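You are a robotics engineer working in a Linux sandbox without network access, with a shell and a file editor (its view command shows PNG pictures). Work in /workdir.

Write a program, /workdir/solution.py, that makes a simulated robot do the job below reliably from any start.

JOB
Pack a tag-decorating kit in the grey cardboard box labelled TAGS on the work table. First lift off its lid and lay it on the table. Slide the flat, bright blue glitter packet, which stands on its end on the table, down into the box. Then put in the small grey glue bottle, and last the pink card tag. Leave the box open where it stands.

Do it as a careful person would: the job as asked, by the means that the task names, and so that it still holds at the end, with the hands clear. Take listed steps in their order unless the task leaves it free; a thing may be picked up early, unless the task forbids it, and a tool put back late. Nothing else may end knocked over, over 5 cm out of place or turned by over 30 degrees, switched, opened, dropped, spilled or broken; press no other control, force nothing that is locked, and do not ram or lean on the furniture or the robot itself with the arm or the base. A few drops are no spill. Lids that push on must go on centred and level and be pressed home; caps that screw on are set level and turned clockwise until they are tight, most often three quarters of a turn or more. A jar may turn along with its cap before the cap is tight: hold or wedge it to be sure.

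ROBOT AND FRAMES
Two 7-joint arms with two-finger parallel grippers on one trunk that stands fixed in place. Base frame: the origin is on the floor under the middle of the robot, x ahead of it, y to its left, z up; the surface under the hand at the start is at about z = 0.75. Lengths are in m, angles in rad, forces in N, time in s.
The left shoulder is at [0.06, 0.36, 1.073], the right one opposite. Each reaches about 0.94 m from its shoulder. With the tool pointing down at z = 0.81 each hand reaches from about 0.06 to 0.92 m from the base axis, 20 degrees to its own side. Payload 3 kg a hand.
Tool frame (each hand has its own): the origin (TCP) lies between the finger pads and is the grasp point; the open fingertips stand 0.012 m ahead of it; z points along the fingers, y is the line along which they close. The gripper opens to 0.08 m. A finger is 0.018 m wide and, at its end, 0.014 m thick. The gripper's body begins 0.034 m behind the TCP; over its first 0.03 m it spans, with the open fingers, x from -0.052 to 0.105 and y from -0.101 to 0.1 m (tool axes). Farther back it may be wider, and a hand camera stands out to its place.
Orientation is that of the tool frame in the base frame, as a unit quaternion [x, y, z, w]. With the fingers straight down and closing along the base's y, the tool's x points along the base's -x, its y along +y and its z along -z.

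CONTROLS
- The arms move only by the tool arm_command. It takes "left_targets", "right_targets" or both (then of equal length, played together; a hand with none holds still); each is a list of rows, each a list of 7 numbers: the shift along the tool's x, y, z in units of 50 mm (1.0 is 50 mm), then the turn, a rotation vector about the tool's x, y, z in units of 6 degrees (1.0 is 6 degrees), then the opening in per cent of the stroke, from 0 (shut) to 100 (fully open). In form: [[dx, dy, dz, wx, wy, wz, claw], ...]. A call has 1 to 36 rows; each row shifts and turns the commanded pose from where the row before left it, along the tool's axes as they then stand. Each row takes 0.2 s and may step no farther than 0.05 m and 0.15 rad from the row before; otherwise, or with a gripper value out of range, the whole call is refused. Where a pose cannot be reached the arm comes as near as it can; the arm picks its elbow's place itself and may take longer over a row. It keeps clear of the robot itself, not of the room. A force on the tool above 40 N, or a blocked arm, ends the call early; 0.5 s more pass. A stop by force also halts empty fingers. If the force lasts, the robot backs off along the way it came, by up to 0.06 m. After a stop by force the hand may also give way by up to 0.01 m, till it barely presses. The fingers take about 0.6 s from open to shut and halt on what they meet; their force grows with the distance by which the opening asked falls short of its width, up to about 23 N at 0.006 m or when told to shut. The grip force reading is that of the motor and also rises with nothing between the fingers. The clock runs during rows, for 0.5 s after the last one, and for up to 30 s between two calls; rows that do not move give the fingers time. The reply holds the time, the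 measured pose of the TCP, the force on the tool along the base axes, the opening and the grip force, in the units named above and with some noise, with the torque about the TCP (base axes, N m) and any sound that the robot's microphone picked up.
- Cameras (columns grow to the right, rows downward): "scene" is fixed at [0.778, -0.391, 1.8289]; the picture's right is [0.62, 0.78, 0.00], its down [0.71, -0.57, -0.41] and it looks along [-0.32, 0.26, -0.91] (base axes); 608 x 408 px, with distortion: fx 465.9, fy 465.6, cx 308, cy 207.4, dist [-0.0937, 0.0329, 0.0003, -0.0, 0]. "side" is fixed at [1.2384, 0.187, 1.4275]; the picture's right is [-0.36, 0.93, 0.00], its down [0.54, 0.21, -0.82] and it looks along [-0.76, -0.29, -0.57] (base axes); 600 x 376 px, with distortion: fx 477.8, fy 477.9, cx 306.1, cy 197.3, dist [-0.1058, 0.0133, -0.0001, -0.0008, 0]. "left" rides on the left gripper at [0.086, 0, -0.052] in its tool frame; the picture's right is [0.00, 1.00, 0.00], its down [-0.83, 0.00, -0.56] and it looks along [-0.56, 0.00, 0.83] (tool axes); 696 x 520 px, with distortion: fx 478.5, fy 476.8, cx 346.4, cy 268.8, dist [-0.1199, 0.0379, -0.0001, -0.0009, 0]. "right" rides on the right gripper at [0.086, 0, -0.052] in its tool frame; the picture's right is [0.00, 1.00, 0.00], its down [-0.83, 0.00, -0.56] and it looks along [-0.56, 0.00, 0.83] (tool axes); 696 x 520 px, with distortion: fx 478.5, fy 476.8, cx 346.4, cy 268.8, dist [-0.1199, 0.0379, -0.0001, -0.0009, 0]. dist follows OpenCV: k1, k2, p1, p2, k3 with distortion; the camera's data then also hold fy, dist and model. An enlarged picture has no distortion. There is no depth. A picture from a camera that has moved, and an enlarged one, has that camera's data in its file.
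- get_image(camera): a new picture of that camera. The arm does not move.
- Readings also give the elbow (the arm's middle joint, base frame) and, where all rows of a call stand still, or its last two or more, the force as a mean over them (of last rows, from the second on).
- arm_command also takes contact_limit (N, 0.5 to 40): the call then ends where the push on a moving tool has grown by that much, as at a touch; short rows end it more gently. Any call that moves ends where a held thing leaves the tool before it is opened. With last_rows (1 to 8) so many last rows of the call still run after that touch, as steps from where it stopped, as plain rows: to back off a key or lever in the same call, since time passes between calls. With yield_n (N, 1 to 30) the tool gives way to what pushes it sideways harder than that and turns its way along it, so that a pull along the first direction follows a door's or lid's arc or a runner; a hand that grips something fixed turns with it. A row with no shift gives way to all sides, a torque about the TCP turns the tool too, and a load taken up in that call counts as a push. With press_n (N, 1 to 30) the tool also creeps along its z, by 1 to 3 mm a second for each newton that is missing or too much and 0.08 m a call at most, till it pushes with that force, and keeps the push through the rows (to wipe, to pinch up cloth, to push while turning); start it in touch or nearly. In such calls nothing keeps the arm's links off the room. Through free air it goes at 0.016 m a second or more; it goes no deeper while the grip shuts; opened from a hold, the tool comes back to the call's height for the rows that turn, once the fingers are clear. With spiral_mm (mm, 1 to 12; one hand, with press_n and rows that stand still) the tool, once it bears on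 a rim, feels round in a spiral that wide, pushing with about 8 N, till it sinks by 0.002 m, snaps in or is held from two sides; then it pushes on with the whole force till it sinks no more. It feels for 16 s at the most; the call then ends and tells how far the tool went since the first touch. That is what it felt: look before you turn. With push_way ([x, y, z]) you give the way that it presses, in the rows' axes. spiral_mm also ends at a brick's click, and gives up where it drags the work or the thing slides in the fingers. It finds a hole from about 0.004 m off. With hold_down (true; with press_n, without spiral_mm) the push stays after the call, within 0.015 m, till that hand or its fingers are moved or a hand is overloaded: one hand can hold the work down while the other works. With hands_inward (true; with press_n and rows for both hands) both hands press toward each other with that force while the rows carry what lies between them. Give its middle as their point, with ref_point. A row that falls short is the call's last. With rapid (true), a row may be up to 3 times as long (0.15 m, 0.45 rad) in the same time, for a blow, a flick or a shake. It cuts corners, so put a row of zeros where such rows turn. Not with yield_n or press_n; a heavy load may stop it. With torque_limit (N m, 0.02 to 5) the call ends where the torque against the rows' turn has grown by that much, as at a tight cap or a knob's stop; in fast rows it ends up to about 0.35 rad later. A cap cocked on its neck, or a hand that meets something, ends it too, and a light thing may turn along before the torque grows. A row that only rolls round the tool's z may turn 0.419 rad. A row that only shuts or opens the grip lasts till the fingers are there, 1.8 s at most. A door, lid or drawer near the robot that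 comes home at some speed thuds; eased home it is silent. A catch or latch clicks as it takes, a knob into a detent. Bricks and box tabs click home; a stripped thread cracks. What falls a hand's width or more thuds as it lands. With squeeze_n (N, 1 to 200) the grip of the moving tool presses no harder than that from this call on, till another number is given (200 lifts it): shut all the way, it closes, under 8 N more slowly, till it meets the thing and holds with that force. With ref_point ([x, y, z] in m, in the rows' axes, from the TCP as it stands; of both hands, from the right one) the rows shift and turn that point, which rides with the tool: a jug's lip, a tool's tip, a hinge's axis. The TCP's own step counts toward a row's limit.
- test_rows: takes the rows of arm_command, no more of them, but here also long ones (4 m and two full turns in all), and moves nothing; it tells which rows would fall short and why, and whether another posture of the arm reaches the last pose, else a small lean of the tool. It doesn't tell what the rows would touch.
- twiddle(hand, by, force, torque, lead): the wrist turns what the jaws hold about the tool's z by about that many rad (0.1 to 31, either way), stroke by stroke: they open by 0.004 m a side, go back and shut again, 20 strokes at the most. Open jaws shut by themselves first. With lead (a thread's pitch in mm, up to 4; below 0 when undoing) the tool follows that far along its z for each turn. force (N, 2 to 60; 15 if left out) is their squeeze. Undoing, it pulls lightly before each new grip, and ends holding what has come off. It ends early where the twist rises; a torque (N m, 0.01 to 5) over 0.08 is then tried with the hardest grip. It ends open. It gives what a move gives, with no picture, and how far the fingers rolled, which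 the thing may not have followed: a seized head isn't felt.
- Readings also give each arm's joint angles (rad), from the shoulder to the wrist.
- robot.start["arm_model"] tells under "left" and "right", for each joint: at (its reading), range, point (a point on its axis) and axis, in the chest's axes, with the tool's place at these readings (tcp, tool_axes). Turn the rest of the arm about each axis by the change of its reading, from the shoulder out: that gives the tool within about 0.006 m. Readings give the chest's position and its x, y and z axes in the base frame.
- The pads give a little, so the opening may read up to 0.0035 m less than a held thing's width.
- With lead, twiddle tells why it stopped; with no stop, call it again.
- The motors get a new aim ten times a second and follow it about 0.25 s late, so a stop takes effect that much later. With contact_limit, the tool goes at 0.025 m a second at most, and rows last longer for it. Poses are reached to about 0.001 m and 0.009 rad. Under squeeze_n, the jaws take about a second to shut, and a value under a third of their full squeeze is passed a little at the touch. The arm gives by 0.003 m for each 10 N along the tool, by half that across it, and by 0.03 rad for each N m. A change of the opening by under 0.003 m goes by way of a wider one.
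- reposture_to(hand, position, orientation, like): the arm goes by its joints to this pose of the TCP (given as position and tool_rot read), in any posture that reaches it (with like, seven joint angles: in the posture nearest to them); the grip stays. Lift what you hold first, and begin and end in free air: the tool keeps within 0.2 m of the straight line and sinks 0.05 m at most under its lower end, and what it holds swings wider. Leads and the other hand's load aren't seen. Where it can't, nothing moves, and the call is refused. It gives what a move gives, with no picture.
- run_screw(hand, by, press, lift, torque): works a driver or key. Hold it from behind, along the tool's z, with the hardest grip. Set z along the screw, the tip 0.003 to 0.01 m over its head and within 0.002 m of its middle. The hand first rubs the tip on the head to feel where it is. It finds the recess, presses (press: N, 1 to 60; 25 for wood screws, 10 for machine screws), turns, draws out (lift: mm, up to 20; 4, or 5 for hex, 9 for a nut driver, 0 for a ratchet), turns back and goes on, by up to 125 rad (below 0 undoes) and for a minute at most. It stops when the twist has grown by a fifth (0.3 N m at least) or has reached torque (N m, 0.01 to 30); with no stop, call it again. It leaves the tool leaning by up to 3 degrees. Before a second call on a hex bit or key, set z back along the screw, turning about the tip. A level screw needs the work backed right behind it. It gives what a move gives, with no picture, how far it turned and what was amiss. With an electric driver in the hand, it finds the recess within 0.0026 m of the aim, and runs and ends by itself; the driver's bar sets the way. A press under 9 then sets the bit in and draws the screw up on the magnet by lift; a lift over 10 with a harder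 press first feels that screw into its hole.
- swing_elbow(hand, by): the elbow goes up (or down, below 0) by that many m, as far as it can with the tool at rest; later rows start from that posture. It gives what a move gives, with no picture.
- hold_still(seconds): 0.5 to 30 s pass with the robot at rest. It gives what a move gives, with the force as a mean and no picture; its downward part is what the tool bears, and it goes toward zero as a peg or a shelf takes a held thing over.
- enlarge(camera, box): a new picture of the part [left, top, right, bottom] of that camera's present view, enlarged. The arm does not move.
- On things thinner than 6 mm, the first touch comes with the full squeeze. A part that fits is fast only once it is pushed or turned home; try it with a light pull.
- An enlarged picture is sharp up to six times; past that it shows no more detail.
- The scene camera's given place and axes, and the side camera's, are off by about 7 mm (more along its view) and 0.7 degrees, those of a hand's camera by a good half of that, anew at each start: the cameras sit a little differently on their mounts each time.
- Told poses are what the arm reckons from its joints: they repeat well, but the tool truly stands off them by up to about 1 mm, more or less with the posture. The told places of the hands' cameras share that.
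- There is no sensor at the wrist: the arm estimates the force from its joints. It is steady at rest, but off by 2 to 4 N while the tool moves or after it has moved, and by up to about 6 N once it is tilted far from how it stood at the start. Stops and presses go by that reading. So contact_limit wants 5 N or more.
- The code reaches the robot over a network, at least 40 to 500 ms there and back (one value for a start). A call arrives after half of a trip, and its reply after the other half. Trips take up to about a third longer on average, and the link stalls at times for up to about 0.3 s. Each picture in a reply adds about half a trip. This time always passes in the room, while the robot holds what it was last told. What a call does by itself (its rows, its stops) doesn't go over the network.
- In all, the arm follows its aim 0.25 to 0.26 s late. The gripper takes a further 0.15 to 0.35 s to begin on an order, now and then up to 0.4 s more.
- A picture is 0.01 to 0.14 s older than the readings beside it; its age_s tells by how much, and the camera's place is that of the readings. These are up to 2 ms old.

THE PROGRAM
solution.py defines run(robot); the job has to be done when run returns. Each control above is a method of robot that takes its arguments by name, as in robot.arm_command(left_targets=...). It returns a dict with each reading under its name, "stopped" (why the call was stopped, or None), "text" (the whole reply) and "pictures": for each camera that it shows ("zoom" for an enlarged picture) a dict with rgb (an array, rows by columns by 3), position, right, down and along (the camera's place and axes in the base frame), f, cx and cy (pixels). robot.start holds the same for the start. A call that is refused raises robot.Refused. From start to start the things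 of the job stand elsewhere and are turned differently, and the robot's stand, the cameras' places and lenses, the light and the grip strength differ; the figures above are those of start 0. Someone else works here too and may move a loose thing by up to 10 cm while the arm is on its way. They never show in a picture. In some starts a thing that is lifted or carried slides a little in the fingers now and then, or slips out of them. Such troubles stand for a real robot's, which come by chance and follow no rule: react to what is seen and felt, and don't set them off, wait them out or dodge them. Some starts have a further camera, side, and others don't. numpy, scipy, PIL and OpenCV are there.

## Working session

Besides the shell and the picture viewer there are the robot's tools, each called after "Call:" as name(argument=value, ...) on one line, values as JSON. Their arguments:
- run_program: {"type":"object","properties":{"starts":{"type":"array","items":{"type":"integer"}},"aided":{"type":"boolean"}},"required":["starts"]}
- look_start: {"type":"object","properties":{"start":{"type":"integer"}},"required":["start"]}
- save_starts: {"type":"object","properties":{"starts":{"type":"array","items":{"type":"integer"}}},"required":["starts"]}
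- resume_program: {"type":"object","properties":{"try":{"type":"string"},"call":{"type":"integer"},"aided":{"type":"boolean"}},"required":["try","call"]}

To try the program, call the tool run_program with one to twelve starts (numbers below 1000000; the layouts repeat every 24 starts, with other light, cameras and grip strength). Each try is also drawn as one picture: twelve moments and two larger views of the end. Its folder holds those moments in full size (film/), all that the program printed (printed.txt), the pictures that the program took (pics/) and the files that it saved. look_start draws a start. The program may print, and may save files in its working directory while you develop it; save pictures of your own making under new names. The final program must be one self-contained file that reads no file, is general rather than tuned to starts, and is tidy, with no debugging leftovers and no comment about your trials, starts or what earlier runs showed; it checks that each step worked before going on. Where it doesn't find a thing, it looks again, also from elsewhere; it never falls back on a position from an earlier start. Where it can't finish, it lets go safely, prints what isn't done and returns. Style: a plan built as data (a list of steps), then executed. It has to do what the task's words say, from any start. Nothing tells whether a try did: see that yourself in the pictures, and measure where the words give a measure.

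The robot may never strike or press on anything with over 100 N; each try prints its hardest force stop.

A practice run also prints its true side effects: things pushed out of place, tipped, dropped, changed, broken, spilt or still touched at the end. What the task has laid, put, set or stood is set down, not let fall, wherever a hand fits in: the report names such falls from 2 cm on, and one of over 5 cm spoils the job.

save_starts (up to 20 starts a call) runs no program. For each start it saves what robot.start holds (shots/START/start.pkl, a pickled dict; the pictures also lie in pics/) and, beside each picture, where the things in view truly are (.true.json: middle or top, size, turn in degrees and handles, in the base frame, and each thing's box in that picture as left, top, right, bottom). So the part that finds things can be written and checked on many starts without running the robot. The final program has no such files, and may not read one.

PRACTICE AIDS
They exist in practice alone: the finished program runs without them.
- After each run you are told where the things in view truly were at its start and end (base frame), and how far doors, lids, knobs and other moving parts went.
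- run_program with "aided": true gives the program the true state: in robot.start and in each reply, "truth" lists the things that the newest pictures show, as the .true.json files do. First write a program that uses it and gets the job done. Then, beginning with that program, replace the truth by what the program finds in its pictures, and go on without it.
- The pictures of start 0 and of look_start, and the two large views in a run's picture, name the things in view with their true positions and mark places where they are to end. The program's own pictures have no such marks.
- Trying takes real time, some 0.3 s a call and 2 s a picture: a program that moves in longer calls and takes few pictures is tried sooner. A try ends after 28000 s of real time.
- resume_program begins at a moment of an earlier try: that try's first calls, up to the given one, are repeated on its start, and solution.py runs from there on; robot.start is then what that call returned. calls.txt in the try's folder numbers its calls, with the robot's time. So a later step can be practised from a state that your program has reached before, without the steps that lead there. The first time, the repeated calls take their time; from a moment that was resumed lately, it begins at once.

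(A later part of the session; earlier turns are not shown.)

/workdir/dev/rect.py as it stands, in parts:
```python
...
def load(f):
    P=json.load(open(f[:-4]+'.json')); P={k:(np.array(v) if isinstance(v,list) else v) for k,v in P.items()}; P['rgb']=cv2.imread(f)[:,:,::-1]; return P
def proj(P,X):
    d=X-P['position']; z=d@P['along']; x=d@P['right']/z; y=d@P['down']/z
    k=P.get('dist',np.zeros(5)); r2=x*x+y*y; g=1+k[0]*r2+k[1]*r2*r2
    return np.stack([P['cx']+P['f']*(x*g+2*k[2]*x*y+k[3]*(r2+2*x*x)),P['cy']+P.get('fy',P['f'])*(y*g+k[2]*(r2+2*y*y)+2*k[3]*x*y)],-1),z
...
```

View /workdir/pics/d24.png

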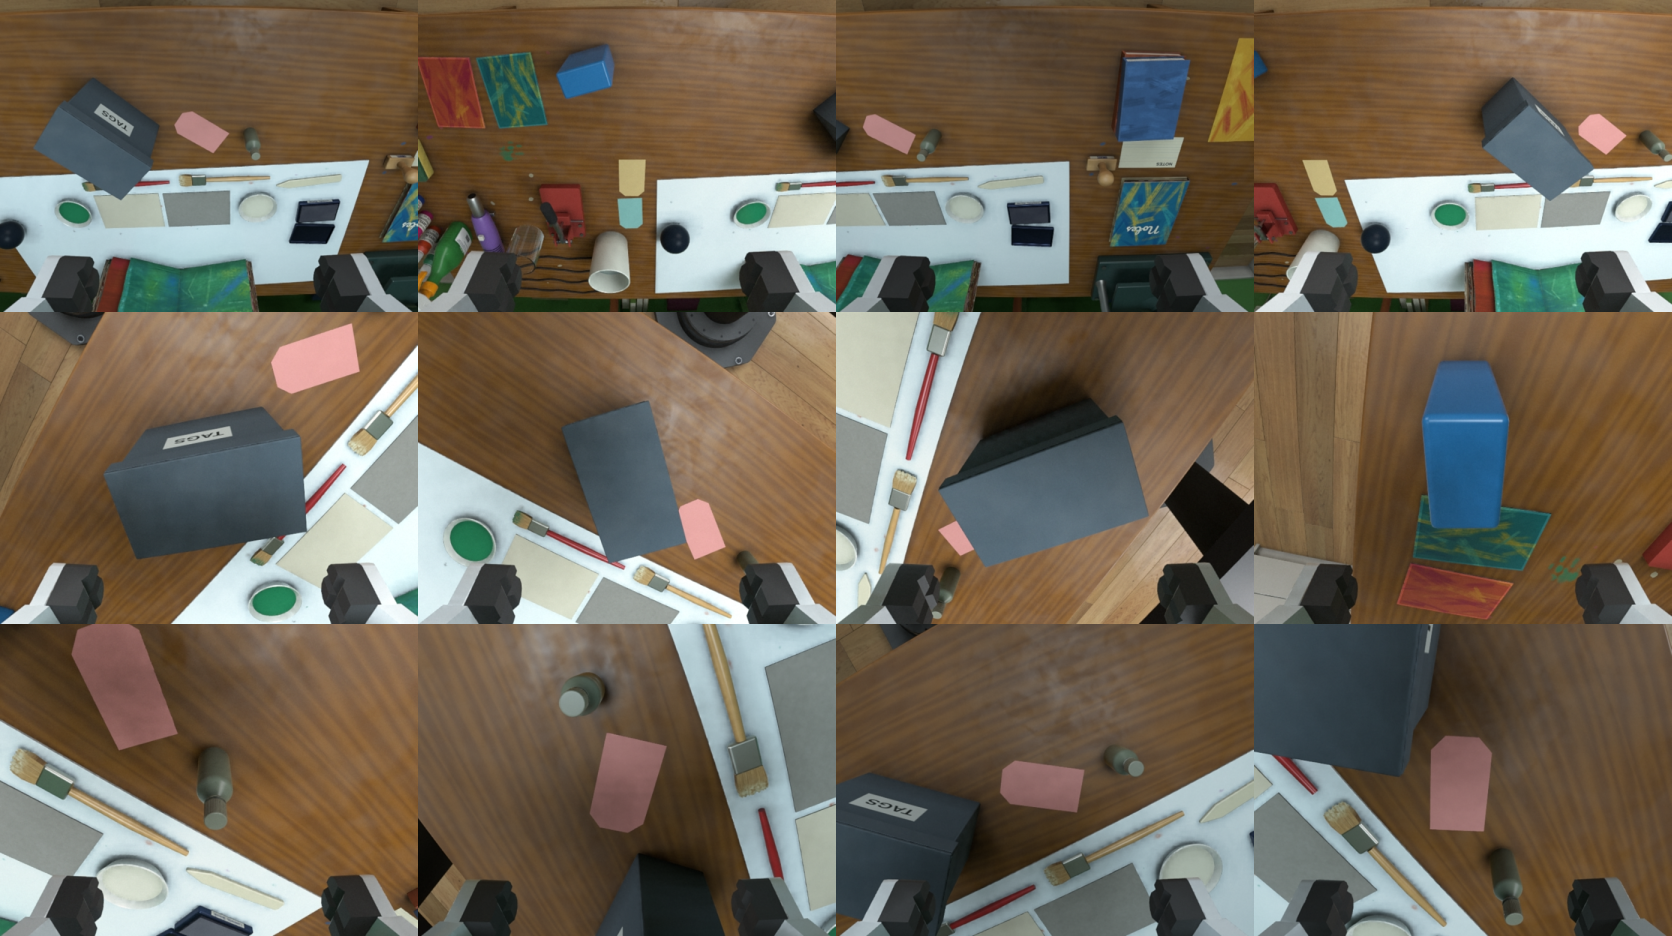

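View /workdir/pics/d28.png

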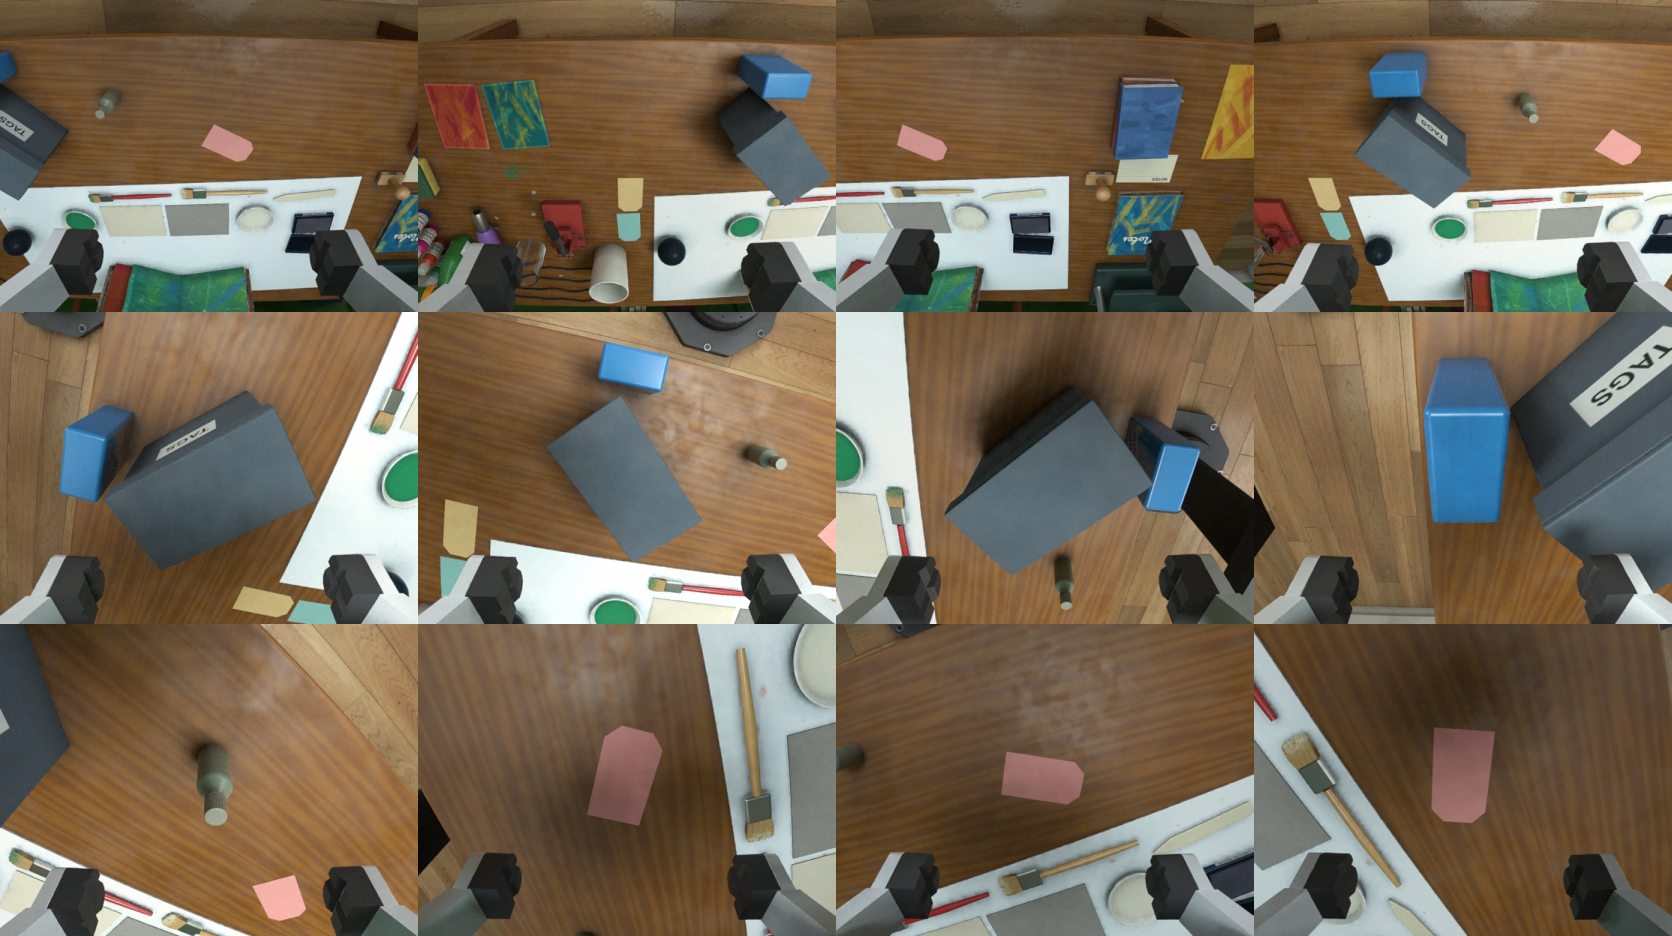

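View /workdir/pics/d33.png

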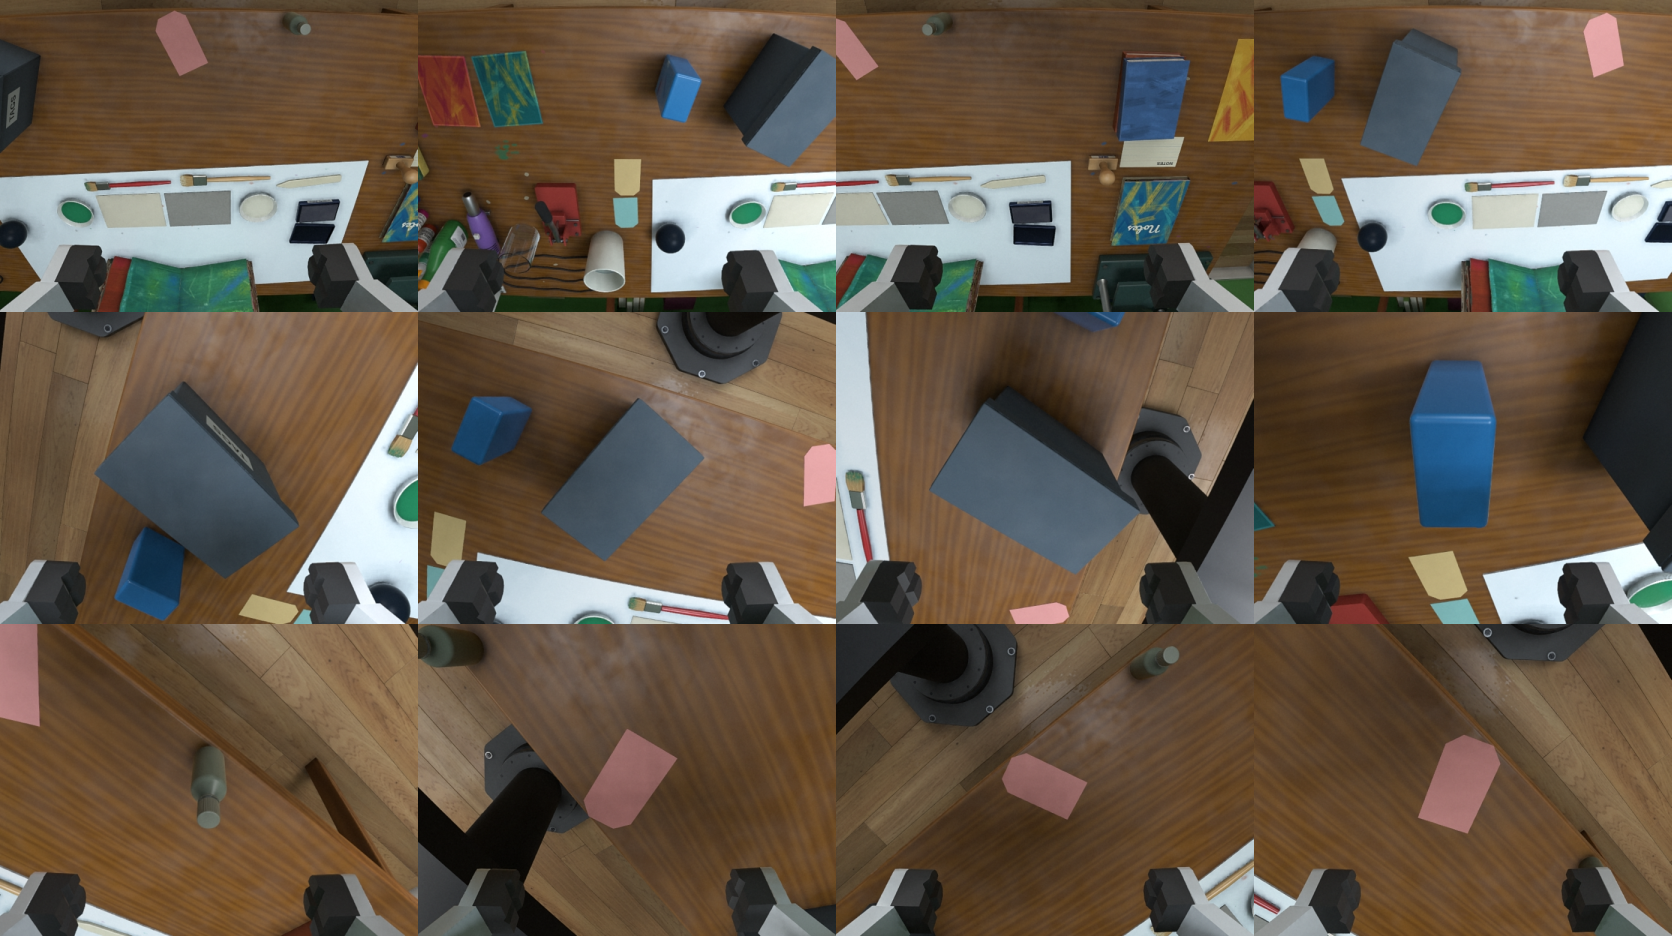

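```bash
cd /workdir && cat > dev/col.py <<'E'
import pickle,cv2,numpy as np,sys
sys.path.insert(0,'dev'); from rect import proj
np.set_printoptions(precision=2,suppress=True,linewidth=200)
def hull(P,t,shrink):
    c=np.array(t['centre']); s=np.array(t['size'])/2; a=np.radians(t['yaw']); R=np.array([[np.cos(a),-np.sin(a),0],[np.sin(a),np.cos(a),0],[0,0,1]])
    if 'glue' in t['name']: s=s*[0.45,0.45,0.95]
    X=np.array([[i,j,k] for i in(-1,1) for j in(-1,1) for k in(-1,1)])*s@R.T+c
    uv,z=proj(P,X); m=np.zeros(P['rgb'].shape[:2],np.uint8)
    cv2.fillConvexPoly(m,cv2.convexHull(uv.astype(np.int32)),1); m[380:]=0
    return cv2.erode(m,np.ones((shrink,shrink)))>0
for st in range(24,36):
    D=pickle.load(open(f'runs/012_start{st}/data.pkl','rb'))
    for h in('left','right'):
        out={}
        for d in D:
            if d['hand']!=h: continue
            P=d['P']; L=np.log(cv2.GaussianBlur(P['rgb'].astype('f4'),(0,0),1.2)+4); F=np.dstack([L[...,0]-L[...,1],L[...,2]-L[...,1],L.mean(2)])
            w=(F[...,0]>0.15)&(F[...,1]<-0.2); w[400:]=0
            if d['tag']=='survey':
                out.setdefault('wood',[]).append(F[w])
                m=(F[...,2]>5.1)&(abs(F[...,0])<0.15); out.setdefault('mat',[]).append(F[m])
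            for t in d['truth']:
                k=next((k for k in('lid','glitter','glue','pink') if k in t['name']),None)
                if k: out.setdefault(k,[]).append(F[hull(P,t,7)])
        print(st,h[0],*[f"{k}{np.median(np.vstack(out[k]),0)}" for k in('wood','mat','lid','glitter','glue','pink') if k in out and len(np.vstack(out[k]))], 'f',round(P['f']),round(P['cx']),round(P['cy']),P['rgb'].shape[:2])
E
python3 dev/col.py
```

```text
24 l wood[ 0.27 -0.41  4.31] mat[-0.12  0.03  5.28] lid[-0.21  0.11  4.19] glitter[ 0.2  -0.23  4.31] glue[-0.09 -0.11  4.48] pink[ 0.31 -0.02  4.77] f 478 346 269 (520, 696)/workdir/dev/col.py:9: RuntimeWarning: invalid value encountered in cast
  cv2.fillConvexPoly(m,cv2.convexHull(uv.astype(np.int32)),1); m[380:]=0
Traceback (most recent call last):
  File "/workdir/dev/col.py", line 24, in <module>
    if k: out.setdefault(k,[]).append(F[hull(P,t,7)])
                                        ~~~~^^^^^^^
  File "/workdir/dev/col.py", line 5, in hull
    c=np.array(t['centre']); s=np.array(t['size'])/2; a=np.radians(t['yaw']); R=np.array([[np.cos(a),-np.sin(a),0],[np.sin(a),np.cos(a),0],[0,0,1]])
                                        ~^^^^^^^^
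KeyError: 'size'
```

```bash
cd /workdir && python3 - <<'E'
import pickle
D=pickle.load(open('runs/012_start24/data.pkl','rb'))
for i in (0,3,4,7,8,9):
    print(i,D[i]['tag'])
    for t in D[i]['truth']: print('   ',t)
E
```

```text
0 survey
    {'name': 'grey tag box lid', 'centre': [0.552, -0.053, 0.882], 'size': [0.16, 0.091, 0.022], 'yaw': -132.0, 'tilt': 0, 'foot_top_z': [0.871, 0.893]}
    {'name': 'work table', 'top': [0.78, -0.05, 0.75], 'size': [1.96, 0.8], 'yaw': -90.0}
    {'name': 'blue glitter pack', 'centre': [0.443, -0.561, 0.806], 'size': [0.071, 0.04, 0.111], 'yaw': 105.0, 'tilt': 0, 'foot_top_z': [0.75, 0.861]}
    {'name': 'small glue bottle', 'centre': [0.589, 0.207, 0.792], 'size': [0.028, 0.028, 0.085], 'yaw': 44.0, 'tilt': 0, 'foot_top_z': [0.75, 0.835]}
    {'name': 'pink card tag', 'centre': [0.585, 0.109, 0.75], 'size': [0.056, 0.1, 0.001], 'yaw': 146.0, 'tilt': 0, 'foot_top_z': [0.75, 0.751]}
3 survey
    {'name': 'grey tag box lid', 'centre': [0.552, -0.053, 0.882], 'size': [0.16, 0.091, 0.022], 'yaw': -132.0, 'tilt': 0, 'foot_top_z': [0.871, 0.893]}
    {'name': 'work table', 'top': [0.78, -0.05, 0.75], 'size': [1.96, 0.8], 'yaw': -90.0}
    {'name': 'blue glitter pack', 'centre': [0.443, -0.561, 0.806], 'size': [0.071, 0.04, 0.111], 'yaw': 105.0, 'tilt': 0, 'foot_top_z': [0.75, 0.861]}
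    {'name': 'small glue bottle', 'centre': [0.589, 0.207, 0.792], 'size': [0.028, 0.028, 0.085], 'yaw': 44.0, 'tilt': 0, 'foot_top_z': [0.75, 0.835]}
    {'name': 'pink card tag', 'centre': [0.585, 0.109, 0.75], 'size': [0.056, 0.1, 0.001], 'yaw': 146.0, 'tilt': 0, 'foot_top_z': [0.75, 0.751]}
    {'name': 'grey tag box', 'centre': [0.552, -0.053, 0.82], 'size': [0.151, 0.082, 0.14], 'yaw': -132.0, 'tilt': 0, 'foot_top_z': [0.75, 0.89]}
4 cal
    {'name': 'grey tag box lid', 'centre': [0.552, -0.053, 0.882], 'size': [0.16, 0.091, 0.022], 'yaw': -132.0, 'tilt': 0, 'foot_top_z': [0.871, 0.893]}
    {'name': 'work table', 'top': [0.78, -0.05, 0.75], 'size': [1.96, 0.8], 'yaw': -90.0}
    {'name': 'blue glitter pack', 'centre': [0.443, -0.561, 0.806], 'size': [0.071, 0.04, 0.111], 'yaw': 105.0, 'tilt': 0, 'foot_top_z': [0.75, 0.861]}
    {'name': 'small glue bottle', 'centre': [0.589, 0.207, 0.792], 'size': [0.028, 0.028, 0.085], 'yaw': 44.0, 'tilt': 0, 'foot_top_z': [0.75, 0.835]}
    {'name': 'pink card tag', 'centre': [0.585, 0.109, 0.75], 'size': [0.056, 0.1, 0.001], 'yaw': 146.0, 'tilt': 0, 'foot_top_z': [0.75, 0.751]}
    {'name': 'grey tag box', 'centre': [0.552, -0.053, 0.82], 'size': [0.151, 0.082, 0.14], 'yaw': -132.0, 'tilt': 0, 'foot_top_z': [0.75, 0.89]}
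    {'name': 'red flat brush', 'centre': [0.714, -0.06, 0.758], 'size': [0.2, 0.024, 0.01], 'yaw': -86.0, 'tilt': 0, 'foot_top_z': [0.753, 0.763]}
    {'name': 'wooden paste brush', 'centre': [0.7, 0.16, 0.758], 'size': [0.2, 0.03, 0.01], 'yaw': -88.0, 'tilt': 0, 'foot_top_z': [0.753, 0.763]}
    {'name': 'blue glued book block', 'centre': [0.503, 0.61, 0.786], 'size': [0.148, 0.105, 0.024], 'yaw': 3.0, 'tilt': 0, 'foot_top_z': [0.774, 0.798]}
    {'name': 'cream cover board', 'centre': [0.802, -0.063, 0.754], 'size': [0.154, 0.111, 0.002], 'yaw': -87.0, 'tilt': 0, 'foot_top_z': [0.753, 0.755]}
    {'name': 'grey cover board', 'centre': [0.795, 0.1, 0.754], 'size': [0.154, 0.111, 0.002], 'yaw': -87.0, 'tilt': 0, 'foot_top_z': [0.753, 0.755]}
    {'name': 'rust glued book block', 'centre': [0.5, 0.61, 0.762], 'size': [0.148, 0.105, 0.024], 'yaw': 0.0, 'tilt': 0, 'foot_top_z': [0.75, 0.774]}
    {'name': 'green paint dish', 'centre': [0.8, -0.2, 0.762], 'size': [0.09, 0.088, 0.017], 'yaw': -90.0, 'tilt': 0, 'foot_top_z': [0.753, 0.77]}
7 pack
    {'name': 'grey tag box lid', 'centre': [0.552, -0.053, 0.882], 'size': [0.16, 0.091, 0.022], 'yaw': -132.0, 'tilt': 0, 'foot_top_z': [0.871, 0.893]}
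    {'name': 'work table', 'top': [0.78, -0.05, 0.75], 'size': [1.96, 0.8], 'yaw': -90.0}
    {'name': 'blue glitter pack', 'centre': [0.443, -0.561, 0.806], 'size': [0.071, 0.04, 0.111], 'yaw': 105.0, 'tilt': 0, 'foot_top_z': [0.75, 0.861]}
    {'name': 'small glue bottle', 'centre': [0.589, 0.207, 0.792], 'size': [0.028, 0.028, 0.085], 'yaw': 44.0, 'tilt': 0, 'foot_top_z': [0.75, 0.835]}
    {'name': 'pink card tag', 'centre': [0.585, 0.109, 0.75], 'size': [0.056, 0.1, 0.001], 'yaw': 146.0, 'tilt': 0, 'foot_top_z': [0.75, 0.751]}
    {'name': 'teal painted board', 'centre': [0.5, -0.71, 0.751], 'size': [0.1, 0.14, 0.002], 'yaw': -86.0, 'tilt': 0, 'foot_top_z': [0.75, 0.752]}
    {'name': 'punch lever', 'centre': [0.736, -0.65, 0.844], 'handles': [[0.7, -0.65, 0.858]], 'moves': 'turns', 'axis': [0.0, -1.0, 0.0], 'pivot': [0.84, -0.65, 0.81], 'now': -0.0, 'shut_open': [0.0, 13.0]}
    {'name': 'beige card tag', 'centre': [0.7, -0.49, 0.75], 'size': [0.056, 0.1, 0.001], 'yaw': -90.0, 'tilt': 0, 'foot_top_z': [0.75, 0.751]}
    {'name': 'coral painted board', 'centre': [0.5, -0.83, 0.751], 'size': [0.1, 0.14, 0.002], 'yaw': -93.0, 'tilt': 0, 'foot_top_z': [0.75, 0.752]}
    {'name': 'blue glued book block', 'centre': [0.503, 0.61, 0.786], 'size': [0.148, 0.105, 0.024], 'yaw': 3.0, 'tilt': 0, 'foot_top_z': [0.774, 0.798]}
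    {'name': 'teal card tag', 'centre': [0.808, -0.492, 0.75], 'size': [0.056, 0.1, 0.001], 'yaw': -87.0, 'tilt': 0, 'foot_top_z': [0.75, 0.751]}
    {'name': 'rust glued book block', 'centre': [0.5, 0.61, 0.762], 'size': [0.148, 0.105, 0.024], 'yaw': 0.0, 'tilt': 0, 'foot_top_z': [0.75, 0.774]}
    {'name': 'cream crumpled paper scrap', 'centre': [0.5, -0.95, 0.767], 'size': [0.04, 0.036, 0.034], 'yaw': -90.0, 'tilt': 0, 'foot_top_z': [0.75, 0.784]}
8 glue
    {'name': 'grey tag box lid', 'centre': [0.552, -0.053, 0.882], 'size': [0.16, 0.091, 0.022], 'yaw': -132.0, 'tilt': 0, 'foot_top_z': [0.871, 0.893]}
    {'name': 'work table', 'top': [0.78, -0.05, 0.75], 'size': [1.96, 0.8], 'yaw': -90.0}
    {'name': 'blue glitter pack', 'centre': [0.443, -0.561, 0.806], 'size': [0.071, 0.04, 0.111], 'yaw': 105.0, 'tilt': 0, 'foot_top_z': [0.75, 0.861]}
    {'name': 'small glue bottle', 'centre': [0.589, 0.207, 0.792], 'size': [0.028, 0.028, 0.085], 'yaw': 44.0, 'tilt': 0, 'foot_top_z': [0.75, 0.835]}
    {'name': 'pink card tag', 'centre': [0.585, 0.109, 0.75], 'size': [0.056, 0.1, 0.001], 'yaw': 146.0, 'tilt': 0, 'foot_top_z': [0.75, 0.751]}
    {'name': 'wooden paste brush', 'centre': [0.7, 0.16, 0.758], 'size': [0.2, 0.03, 0.01], 'yaw': -88.0, 'tilt': 0, 'foot_top_z': [0.753, 0.763]}
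    {'name': 'grey tag box', 'centre': [0.552, -0.053, 0.82], 'size': [0.151, 0.082, 0.14], 'yaw': -132.0, 'tilt': 0, 'foot_top_z': [0.75, 0.89]}
    {'name': 'paste dish', 'centre': [0.78, 0.24, 0.762], 'size': [0.09, 0.088, 0.017], 'yaw': -90.0, 'tilt': 0, 'foot_top_z': [0.753, 0.77]}
    {'name': 'bone folder', 'centre': [0.71, 0.351, 0.756], 'size': [0.149, 0.022, 0.006], 'yaw': -82.0, 'tilt': 0, 'foot_top_z': [0.753, 0.759]}
    {'name': 'grey cover board', 'centre': [0.795, 0.1, 0.754], 'size': [0.154, 0.111, 0.002], 'yaw': -87.0, 'tilt': 0, 'foot_top_z': [0.753, 0.755]}
    {'name': 'red flat brush', 'centre': [0.714, -0.06, 0.758], 'size': [0.2, 0.024, 0.01], 'yaw': -86.0, 'tilt': 0, 'foot_top_z': [0.753, 0.763]}
    {'name': 'ink pad', 'centre': [0.8, 0.39, 0.76], 'size': [0.1, 0.065, 0.015], 'yaw': -87.0, 'tilt': 0, 'foot_top_z': [0.753, 0.768]}
    {'name': 'cream cover board', 'centre': [0.802, -0.063, 0.754], 'size': [0.154, 0.111, 0.002], 'yaw': -87.0, 'tilt': 0, 'foot_top_z': [0.753, 0.755]}
    {'name': 'blue glued book block', 'centre': [0.503, 0.61, 0.786], 'size': [0.148, 0.105, 0.024], 'yaw': 3.0, 'tilt': 0, 'foot_top_z': [0.774, 0.798]}
    {'name': 'rubber stamp', 'centre': [0.655, 0.545, 0.789], 'size': [0.062, 0.032, 0.078], 'yaw': -90.0, 'tilt': 0, 'foot_top_z': [0.75, 0.828], 'handles': [[0.655, 0.545, 0.811]]}
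    {'name': 'white mount board', 'centre': [0.907, 0.034, 0.751], 'size': [0.914, 0.457, 0.003], 'yaw': -87.0, 'tilt': 0, 'foot_top_z': [0.75, 0.753]}
9 cal
    {'name': 'grey tag box lid', 'centre': [0.552, -0.053, 0.882], 'size': [0.16, 0.091, 0.022], 'yaw': -132.0, 'tilt': 0, 'foot_top_z': [0.871, 0.893]}
    {'name': 'work table', 'top': [0.78, -0.05, 0.75], 'size': [1.96, 0.8], 'yaw': -90.0}
    {'name': 'blue glitter pack', 'centre': [0.443, -0.561, 0.806], 'size': [0.071, 0.04, 0.111], 'yaw': 105.0, 'tilt': 0, 'foot_top_z': [0.75, 0.861]}
    {'name': 'small glue bottle', 'centre': [0.589, 0.207, 0.792], 'size': [0.028, 0.028, 0.085], 'yaw': 44.0, 'tilt': 0, 'foot_top_z': [0.75, 0.835]}
    {'name': 'pink card tag', 'centre': [0.585, 0.109, 0.75], 'size': [0.056, 0.1, 0.001], 'yaw': 146.0, 'tilt': 0, 'foot_top_z': [0.75, 0.751]}
    {'name': 'wooden paste brush', 'centre': [0.7, 0.16, 0.758], 'size': [0.2, 0.03, 0.01], 'yaw': -88.0, 'tilt': 0, 'foot_top_z': [0.753, 0.763]}
    {'name': 'grey tag box', 'centre': [0.552, -0.053, 0.82], 'size': [0.151, 0.082, 0.14], 'yaw': -132.0, 'tilt': 0, 'foot_top_z': [0.75, 0.89]}
    {'name': 'paste dish', 'centre': [0.78, 0.24, 0.762], 'size': [0.09, 0.088, 0.017], 'yaw': -90.0, 'tilt': 0, 'foot_top_z': [0.753, 0.77]}
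    {'name': 'grey cover board', 'centre': [0.795, 0.1, 0.754], 'size': [0.154, 0.111, 0.002], 'yaw': -87.0, 'tilt': 0, 'foot_top_z': [0.753, 0.755]}
    {'name': 'bone folder', 'centre': [0.71, 0.351, 0.756], 'size': [0.149, 0.022, 0.006], 'yaw': -82.0, 'tilt': 0, 'foot_top_z': [0.753, 0.759]}
    {'name': 'red flat brush', 'centre': [0.714, -0.06, 0.758], 'size': [0.2, 0.024, 0.01], 'yaw': -86.0, 'tilt': 0, 'foot_top_z': [0.753, 0.763]}
    {'name': 'cream cover board', 'centre': [0.802, -0.063, 0.754], 'size': [0.154, 0.111, 0.002], 'yaw': -87.0, 'tilt': 0, 'foot_top_z': [0.753, 0.755]}
    {'name': 'ink pad', 'centre': [0.8, 0.39, 0.76], 'size': [0.1, 0.065, 0.015], 'yaw': -87.0, 'tilt': 0, 'foot_top_z': [0.753, 0.768]}
    {'name': 'white mount board', 'centre': [0.907, 0.034, 0.751], 'size': [0.914, 0.457, 0.003], 'yaw': -87.0, 'tilt': 0, 'foot_top_z': [0.75, 0.753]}
    {'name': 'wide green page', 'centre': [1.009, 0.138, 0.907], 'handles': [[0.987, 0.227, 0.975]], 'moves': 'turns', 'axis': [0.0, 0.0, 1.0], 'pivot': [1.033, 0.045, 0.907], 'now': 15.0, 'shut_open': [156.0, 15.0]}
    {'name': 'front cover', 'centre': [1.018, 0.151, 0.907], 'handles': [[1.004, 0.244, 0.975]], 'moves': 'turns', 'axis': [0.0, 0.0, 1.0], 'pivot': [1.033, 0.054, 0.907], 'now': 9.5, 'shut_open': [90.0, 10.0]}
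```

```bash
cd /workdir && cat > dev/col.py <<'E'
import pickle,cv2,numpy as np,sys
sys.path.insert(0,'dev'); from rect import proj
np.set_printoptions(precision=2,suppress=True,linewidth=200)
N={'grey tag box lid':'lid','blue glitter pack':'pack','small glue bottle':'glue','pink card tag':'tag','blue glued book block':'book'}
def hull(P,t,shrink):
    c=np.array(t['centre']); s=np.array(t['size'])/2; a=np.radians(t['yaw']); R=np.array([[np.cos(a),-np.sin(a),0],[np.sin(a),np.cos(a),0],[0,0,1]])
    if 'glue b' in t['name']: s=s*[0.45,0.45,0.95]
    X=np.array([[i,j,k] for i in(-1,1) for j in(-1,1) for k in(-1,1)])*s@R.T+c
    uv,z=proj(P,X); m=np.zeros(P['rgb'].shape[:2],np.uint8)
    if z.min()<0.05 or abs(uv).max()>900: return m>0
    cv2.fillConvexPoly(m,cv2.convexHull(uv.astype(np.int32)),1); m[380:]=0
    return cv2.erode(m,np.ones((shrink,shrink)))>0
import matplotlib; matplotlib.use('Agg')
import matplotlib.pyplot as plt
fig,ax=plt.subplots(3,4,figsize=(18,12)); rng=np.random.default_rng(0)
for st in range(24,36):
    D=pickle.load(open(f'runs/012_start{st}/data.pkl','rb'))
    for h in('left','right'):
        out={}
        for d in D:
            if d['hand']!=h: continue
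            P=d['P']; L=np.log(cv2.GaussianBlur(P['rgb'].astype('f4'),(0,0),1.2)+4); F=np.dstack([L[...,0]-L[...,1],L[...,2]-L[...,1],L.mean(2)])
            w=(F[...,0]>0.1)&(F[...,1]<-0.1); w[400:]=0
            for t in d['truth']:
                if t['name'] in N: m=hull(P,t,7); out.setdefault(N[t['name']],[]).append(F[m]); w&=~m
            out.setdefault('wood',[]).append(F[w])
            if d['tag']=='survey':
                m=(F[...,2]>5.1)&(abs(F[...,0])<0.15); out.setdefault('mat',[]).append(F[m])
        out={k:np.vstack(v) for k,v in out.items()}
        print(st,h[0],*[f"{k}{np.median(out[k],0)}" for k in('wood','mat','lid','pack','glue','tag','book') if k in out and len(out[k])], 'f',round(P['f']),round(P['cx']),round(P['cy']),P['rgb'].shape[:2])
        if st<30:
          a=ax.flat[(st-24)*2+(h=='right')]
          for k,c in dict(wood='brown',mat='c',lid='k',pack='b',glue='g',tag='m',book='y').items():
            if k in out and len(out[k]): s=out[k][rng.integers(len(out[k]),size=1500)]; a.plot(s[:,0],s[:,1],'.',c=c,ms=1)
          a.set_xlim(-1.5,0.8); a.set_ylim(-0.9,0.7); a.grid()
plt.tight_layout(); plt.savefig('pics/col.png',dpi=80)
E
python3 dev/col.py 2>&1 | tail -30
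```

```text
Traceback (most recent call last):
  File "/workdir/dev/col.py", line 13, in <module>
    import matplotlib; matplotlib.use('Agg')
    ^^^^^^^^^^^^^^^^^
ModuleNotFoundError: No module named 'matplotlib'
```

```bash
cd /workdir && python3 - <<'E'
s=open('dev/col.py').read()
s=s.replace("""import matplotlib; matplotlib.use('Agg')
import matplotlib.pyplot as plt
fig,ax=plt.subplots(3,4,figsize=(18,12)); rng""","IM=np.full((3*320,4*420,3),255,np.uint8); rng")
s=s[:s.index("        if st<30:")]+'''        if st<30:
          i=(st-24)*2+(h=='right'); a=IM[i//4*320:i//4*320+320,i%4*420:i%4*420+420]
          for g in np.arange(-1.2,0.9,0.2): a[:,int((g+1.3)*200)]=220 if abs(g)>0.01 else 120
          for g in np.arange(-0.8,0.7,0.2): a[int((0.7-g)*200)]=220 if abs(g)>0.01 else 120
          for k,c in dict(wood=(20,80,150),mat=(200,200,0),lid=(0,0,0),pack=(255,0,0),glue=(0,170,0),tag=(255,0,255),book=(0,200,255)).items():
            if k in out and len(out[k]): s=out[k][rng.integers(len(out[k]),size=2500)]; a[((0.7-s[:,1])*200).astype(int).clip(0,319),((s[:,0]+1.3)*200).astype(int).clip(0,419)]=c
cv2.imwrite('pics/col.png',IM)
'''
open('dev/col.py','w').write(s)
E
python3 dev/col.py 2>&1 | tail -30
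```

```text
24 l wood[ 0.24 -0.34  4.34] mat[-0.12  0.03  5.28] lid[-0.2   0.11  4.47] glue[-0.09 -0.11  4.48] tag[ 0.31 -0.02  4.77] f 478 346 269 (520, 696)
24 r wood[ 0.27 -0.36  4.51] mat[-0.07  0.01  5.45] lid[-0.18  0.09  4.55] pack[-0.88  0.38  4.42] glue[-0.03 -0.16  4.25] tag[ 0.35 -0.05  4.69] f 478 346 269 (520, 696)
25 l wood[ 0.28 -0.35  4.5 ] mat[-0.04  0.    5.5 ] lid[-0.16  0.1   4.66] pack[-0.75  0.34  4.51] glue[-0.03 -0.14  4.58] tag[ 0.37 -0.04  4.79] book[ 0.44 -0.17  4.07] f 478 346 269 (520, 696)
25 r wood[ 0.29 -0.33  4.41] mat[-0.06  0.05  5.36] lid[-0.16  0.13  4.52] pack[-0.64  0.38  4.43] glue[-0.02 -0.11  4.25] tag[0.34 0.01 5.08] f 478 346 269 (520, 696)
26 l wood[ 0.23 -0.33  4.27] mat[-0.13  0.06  5.31] lid[-0.22  0.14  4.45] pack[-0.84  0.41  3.89] glue[-0.08 -0.11  4.34] tag[0.31 0.01 4.8 ] f 478 346 269 (520, 696)
26 r wood[ 0.24 -0.35  4.31] mat[-0.12  0.04  5.29] lid[-0.2   0.11  4.27] pack[-0.87  0.37  4.25] glue[-0.05 -0.15  4.31] tag[0.29 0.   5.06] f 478 346 269 (520, 696)
27 l wood[ 0.29 -0.36  4.49] mat[-0.06  0.02  5.39] lid[-0.16  0.1   4.57] pack[-0.16  0.1   4.57] glue[-0.02 -0.16  4.64] tag[ 0.36 -0.04  4.93] f 478 346 269 (520, 696)
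27 r wood[ 0.28 -0.37  4.43] mat[-0.04 -0.    5.36] lid[-0.16  0.09  4.54] pack[-0.83  0.36  4.3 ] glue[-0.03 -0.16  4.41] tag[ 0.31 -0.03  5.15] f 478 346 269 (520, 696)
28 l wood[ 0.27 -0.38  4.34] mat[-0.08  0.01  5.35] lid[-0.18  0.09  4.51] pack[-0.74  0.36  4.09] glue[ 0.   -0.27  4.1 ] tag[ 0.34 -0.05  4.73] f 478 346 269 (520, 696)
28 r wood[ 0.27 -0.37  4.59] mat[-0.04 -0.01  5.43] lid[-0.16  0.07  4.65] pack[-0.6   0.31  4.65] glue[-0.02 -0.17  4.42] tag[ 0.32 -0.05  5.28] f 478 346 269 (520, 696)
29 l wood[ 0.26 -0.31  4.41] mat[-0.09  0.06  5.33] lid[-0.19  0.15  4.45] pack[-0.86  0.39  4.46] glue[-0.04 -0.1   4.52] tag[0.34 0.01 4.79] f 478 346 269 (520, 696)
29 r wood[ 0.25 -0.35  4.46] mat[-0.09  0.02  5.39] lid[-0.19  0.1   4.56] pack[-0.7   0.35  4.49] glue[-0.04 -0.16  4.35] tag[ 0.31 -0.02  5.21] f 478 346 269 (520, 696)
30 l wood[ 0.17 -0.33  4.37] mat[-0.14 -0.02  5.19] lid[-0.31  0.18  4.33] pack[-0.3   0.18  4.31] glue[-0.16 -0.05  4.44] tag[0.21 0.05 4.78] f 478 346 269 (520, 696)
30 r wood[ 0.28 -0.38  4.47] mat[-0.08  0.02  5.42] lid[-0.17  0.09  4.51] pack[-0.65  0.36  4.43] glue[-0.05 -0.14  4.4 ] tag[ 0.32 -0.03  5.1 ] f 478 346 269 (520, 696)
31 l wood[ 0.28 -0.37  4.43] mat[-0.07  0.01  5.37] lid[-0.16  0.09  4.58] glue[-0.05 -0.13  4.61] tag[ 0.36 -0.05  4.78] f 478 346 269 (520, 696)
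31 r wood[ 0.32 -0.38  4.38] mat[-0.04  0.01  5.34] lid[-0.13  0.08  4.46] pack[-0.82  0.38  4.32] glue[ 0.02 -0.18  4.14] tag[ 0.36 -0.04  5.12] f 478 346 269 (520, 696)
32 l wood[ 0.24 -0.37  4.52] mat[-0.11  0.02  5.41] lid[-0.21  0.1   4.63] glue[-0.09 -0.13  4.65] tag[ 0.31 -0.04  4.93] f 478 346 269 (520, 696)
32 r wood[ 0.25 -0.37  4.3 ] mat[-0.1   0.03  5.26] lid[-0.2   0.1   4.36] pack[-0.94  0.4   4.18] glue[-0.08 -0.14  4.29] tag[ 0.29 -0.02  5.13] f 478 346 269 (520, 696)
33 l wood[ 0.29 -0.37  4.27] mat[-0.09  0.03  5.3 ] lid[-0.14  0.05  3.75] glue[-0.05 -0.15  4.09] tag[ 0.36 -0.03  4.78] f 478 346 269 (520, 696)
33 r wood[ 0.28 -0.35  4.4 ] mat[-0.07  0.03  5.44] lid[-0.17  0.12  4.52] pack[-0.74  0.39  4.34] glue[-0.04 -0.13  4.45] tag[0.33 0.   4.99] f 478 346 269 (520, 696)
34 l wood[ 0.26 -0.37  4.24] mat[-0.12  0.03  5.23] lid[-0.2   0.1   4.42] glue[-0.05 -0.18  4.25] tag[ 0.34 -0.04  4.7 ] f 478 346 269 (520, 696)
34 r wood[ 0.26 -0.35  4.43] mat[-0.11  0.04  5.41] lid[-0.19  0.11  4.48] pack[-0.77  0.38  4.37] glue[-0.04 -0.16  4.3 ] tag[ 0.29 -0.    5.15] f 478 346 269 (520, 696)
35 l wood[ 0.26 -0.37  4.32] mat[-0.11  0.03  5.31] pack[-0.8   0.37  4.11] glue[-0.01 -0.2   4.03] tag[ 0.34 -0.03  4.72] f 478 346 269 (520, 696)
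35 r wood[ 0.26 -0.35  4.58] mat[-0.04  0.    5.53] lid[-0.18  0.11  4.7 ] pack[-0.82  0.38  4.34] glue[-0.07 -0.13  4.43] tag[ 0.31 -0.01  5.21] f 478 346 269 (520, 696)
```

View /workdir/pics/col.png

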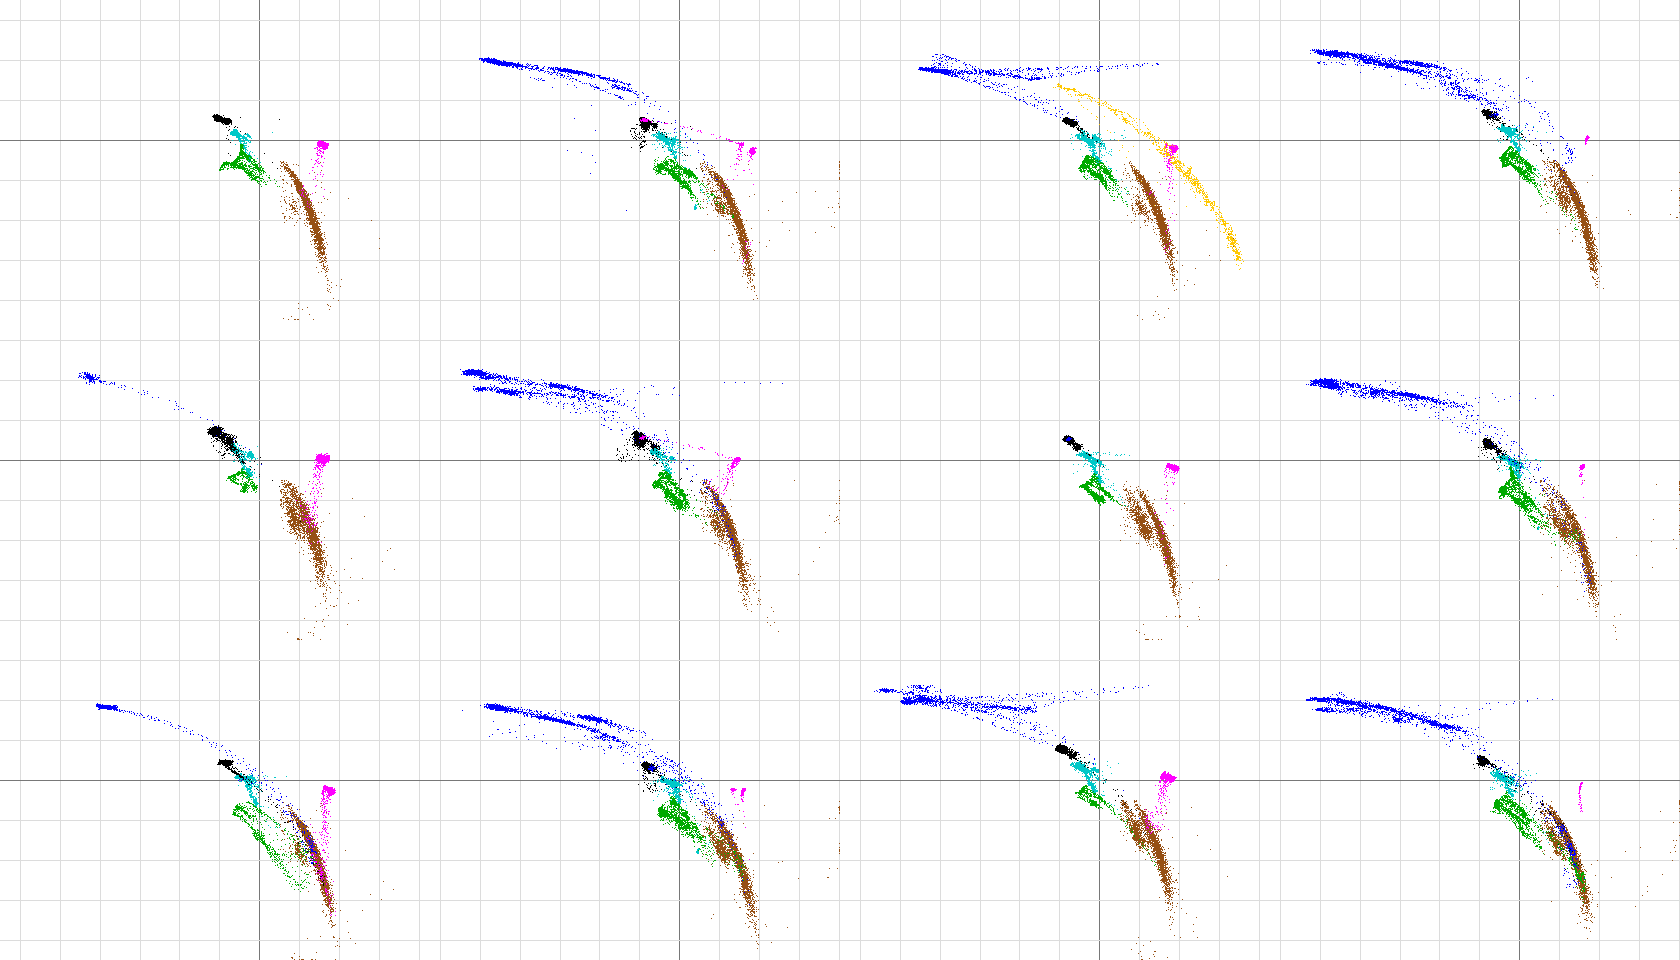

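```bash
cd /workdir && cat > dev/shape1.py <<'E'
import pickle,cv2,numpy as np,sys
sys.path.insert(0,'dev'); from rect import proj
def plane(P,c,u,v,hu,hv,res):
    a=np.arange(-hu,hu,res); b=np.arange(-hv,hv,res); X=c+a[None,:,None]*u+b[:,None,None]*v
    uv,_=proj(P,X); im=cv2.remap(np.ascontiguousarray(P['rgb'][:,:,::-1]),uv[...,0].astype('f4'),uv[...,1].astype('f4'),cv2.INTER_CUBIC)
    im=np.clip(im*1.5,0,255).astype('u1')
    for g in np.arange(-0.1,0.1,0.01):
        i=int(round((g+hu)/res)); j=int(round((g+hv)/res))
        if 0<=i<im.shape[1]: im[::4,i]=(0,255,255)
        if 0<=j<im.shape[0]: im[j,::4]=(0,255,255)
    return im
ims=[]
for st in (28,29):
    D=pickle.load(open(f'runs/012_start{st}/data.pkl','rb'))
    d=D[9]; t=[t for t in d['truth'] if t['name']=='pink card tag'][0]; a=np.radians(t['yaw'])
    ims.append(plane(d['P'],np.array(t['centre']),np.array([np.cos(a),np.sin(a),0]),np.array([-np.sin(a),np.cos(a),0]),0.04,0.065,0.0002))
    d=D[8]; P=d['P']; im=P['rgb'][150:400,280:440,::-1]; ims.append(np.clip(cv2.resize(im,(416,650),interpolation=cv2.INTER_CUBIC)*1.5,0,255).astype('u1'))
cv2.imwrite('pics/a.png',np.hstack([i[:650] for i in ims]))
E
python3 dev/shape1.py; ls runs/010_start2/pics
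```

```text
034_right.json
034_right.png
035_zoom.json
035_zoom.png
037_right.json
037_right.png
042_right.json
042_right.png
044_right.json
044_right.png
047_right.json
047_right.png
050_right.json
050_right.png
053_right.json
053_right.png
056_right.json
056_right.png
057_zoom.json
057_zoom.png
061_right.json
061_right.png
065_right.json
065_right.png
068_right.json
068_right.png
071_right.json
071_right.png
074_right.json
074_right.png
```

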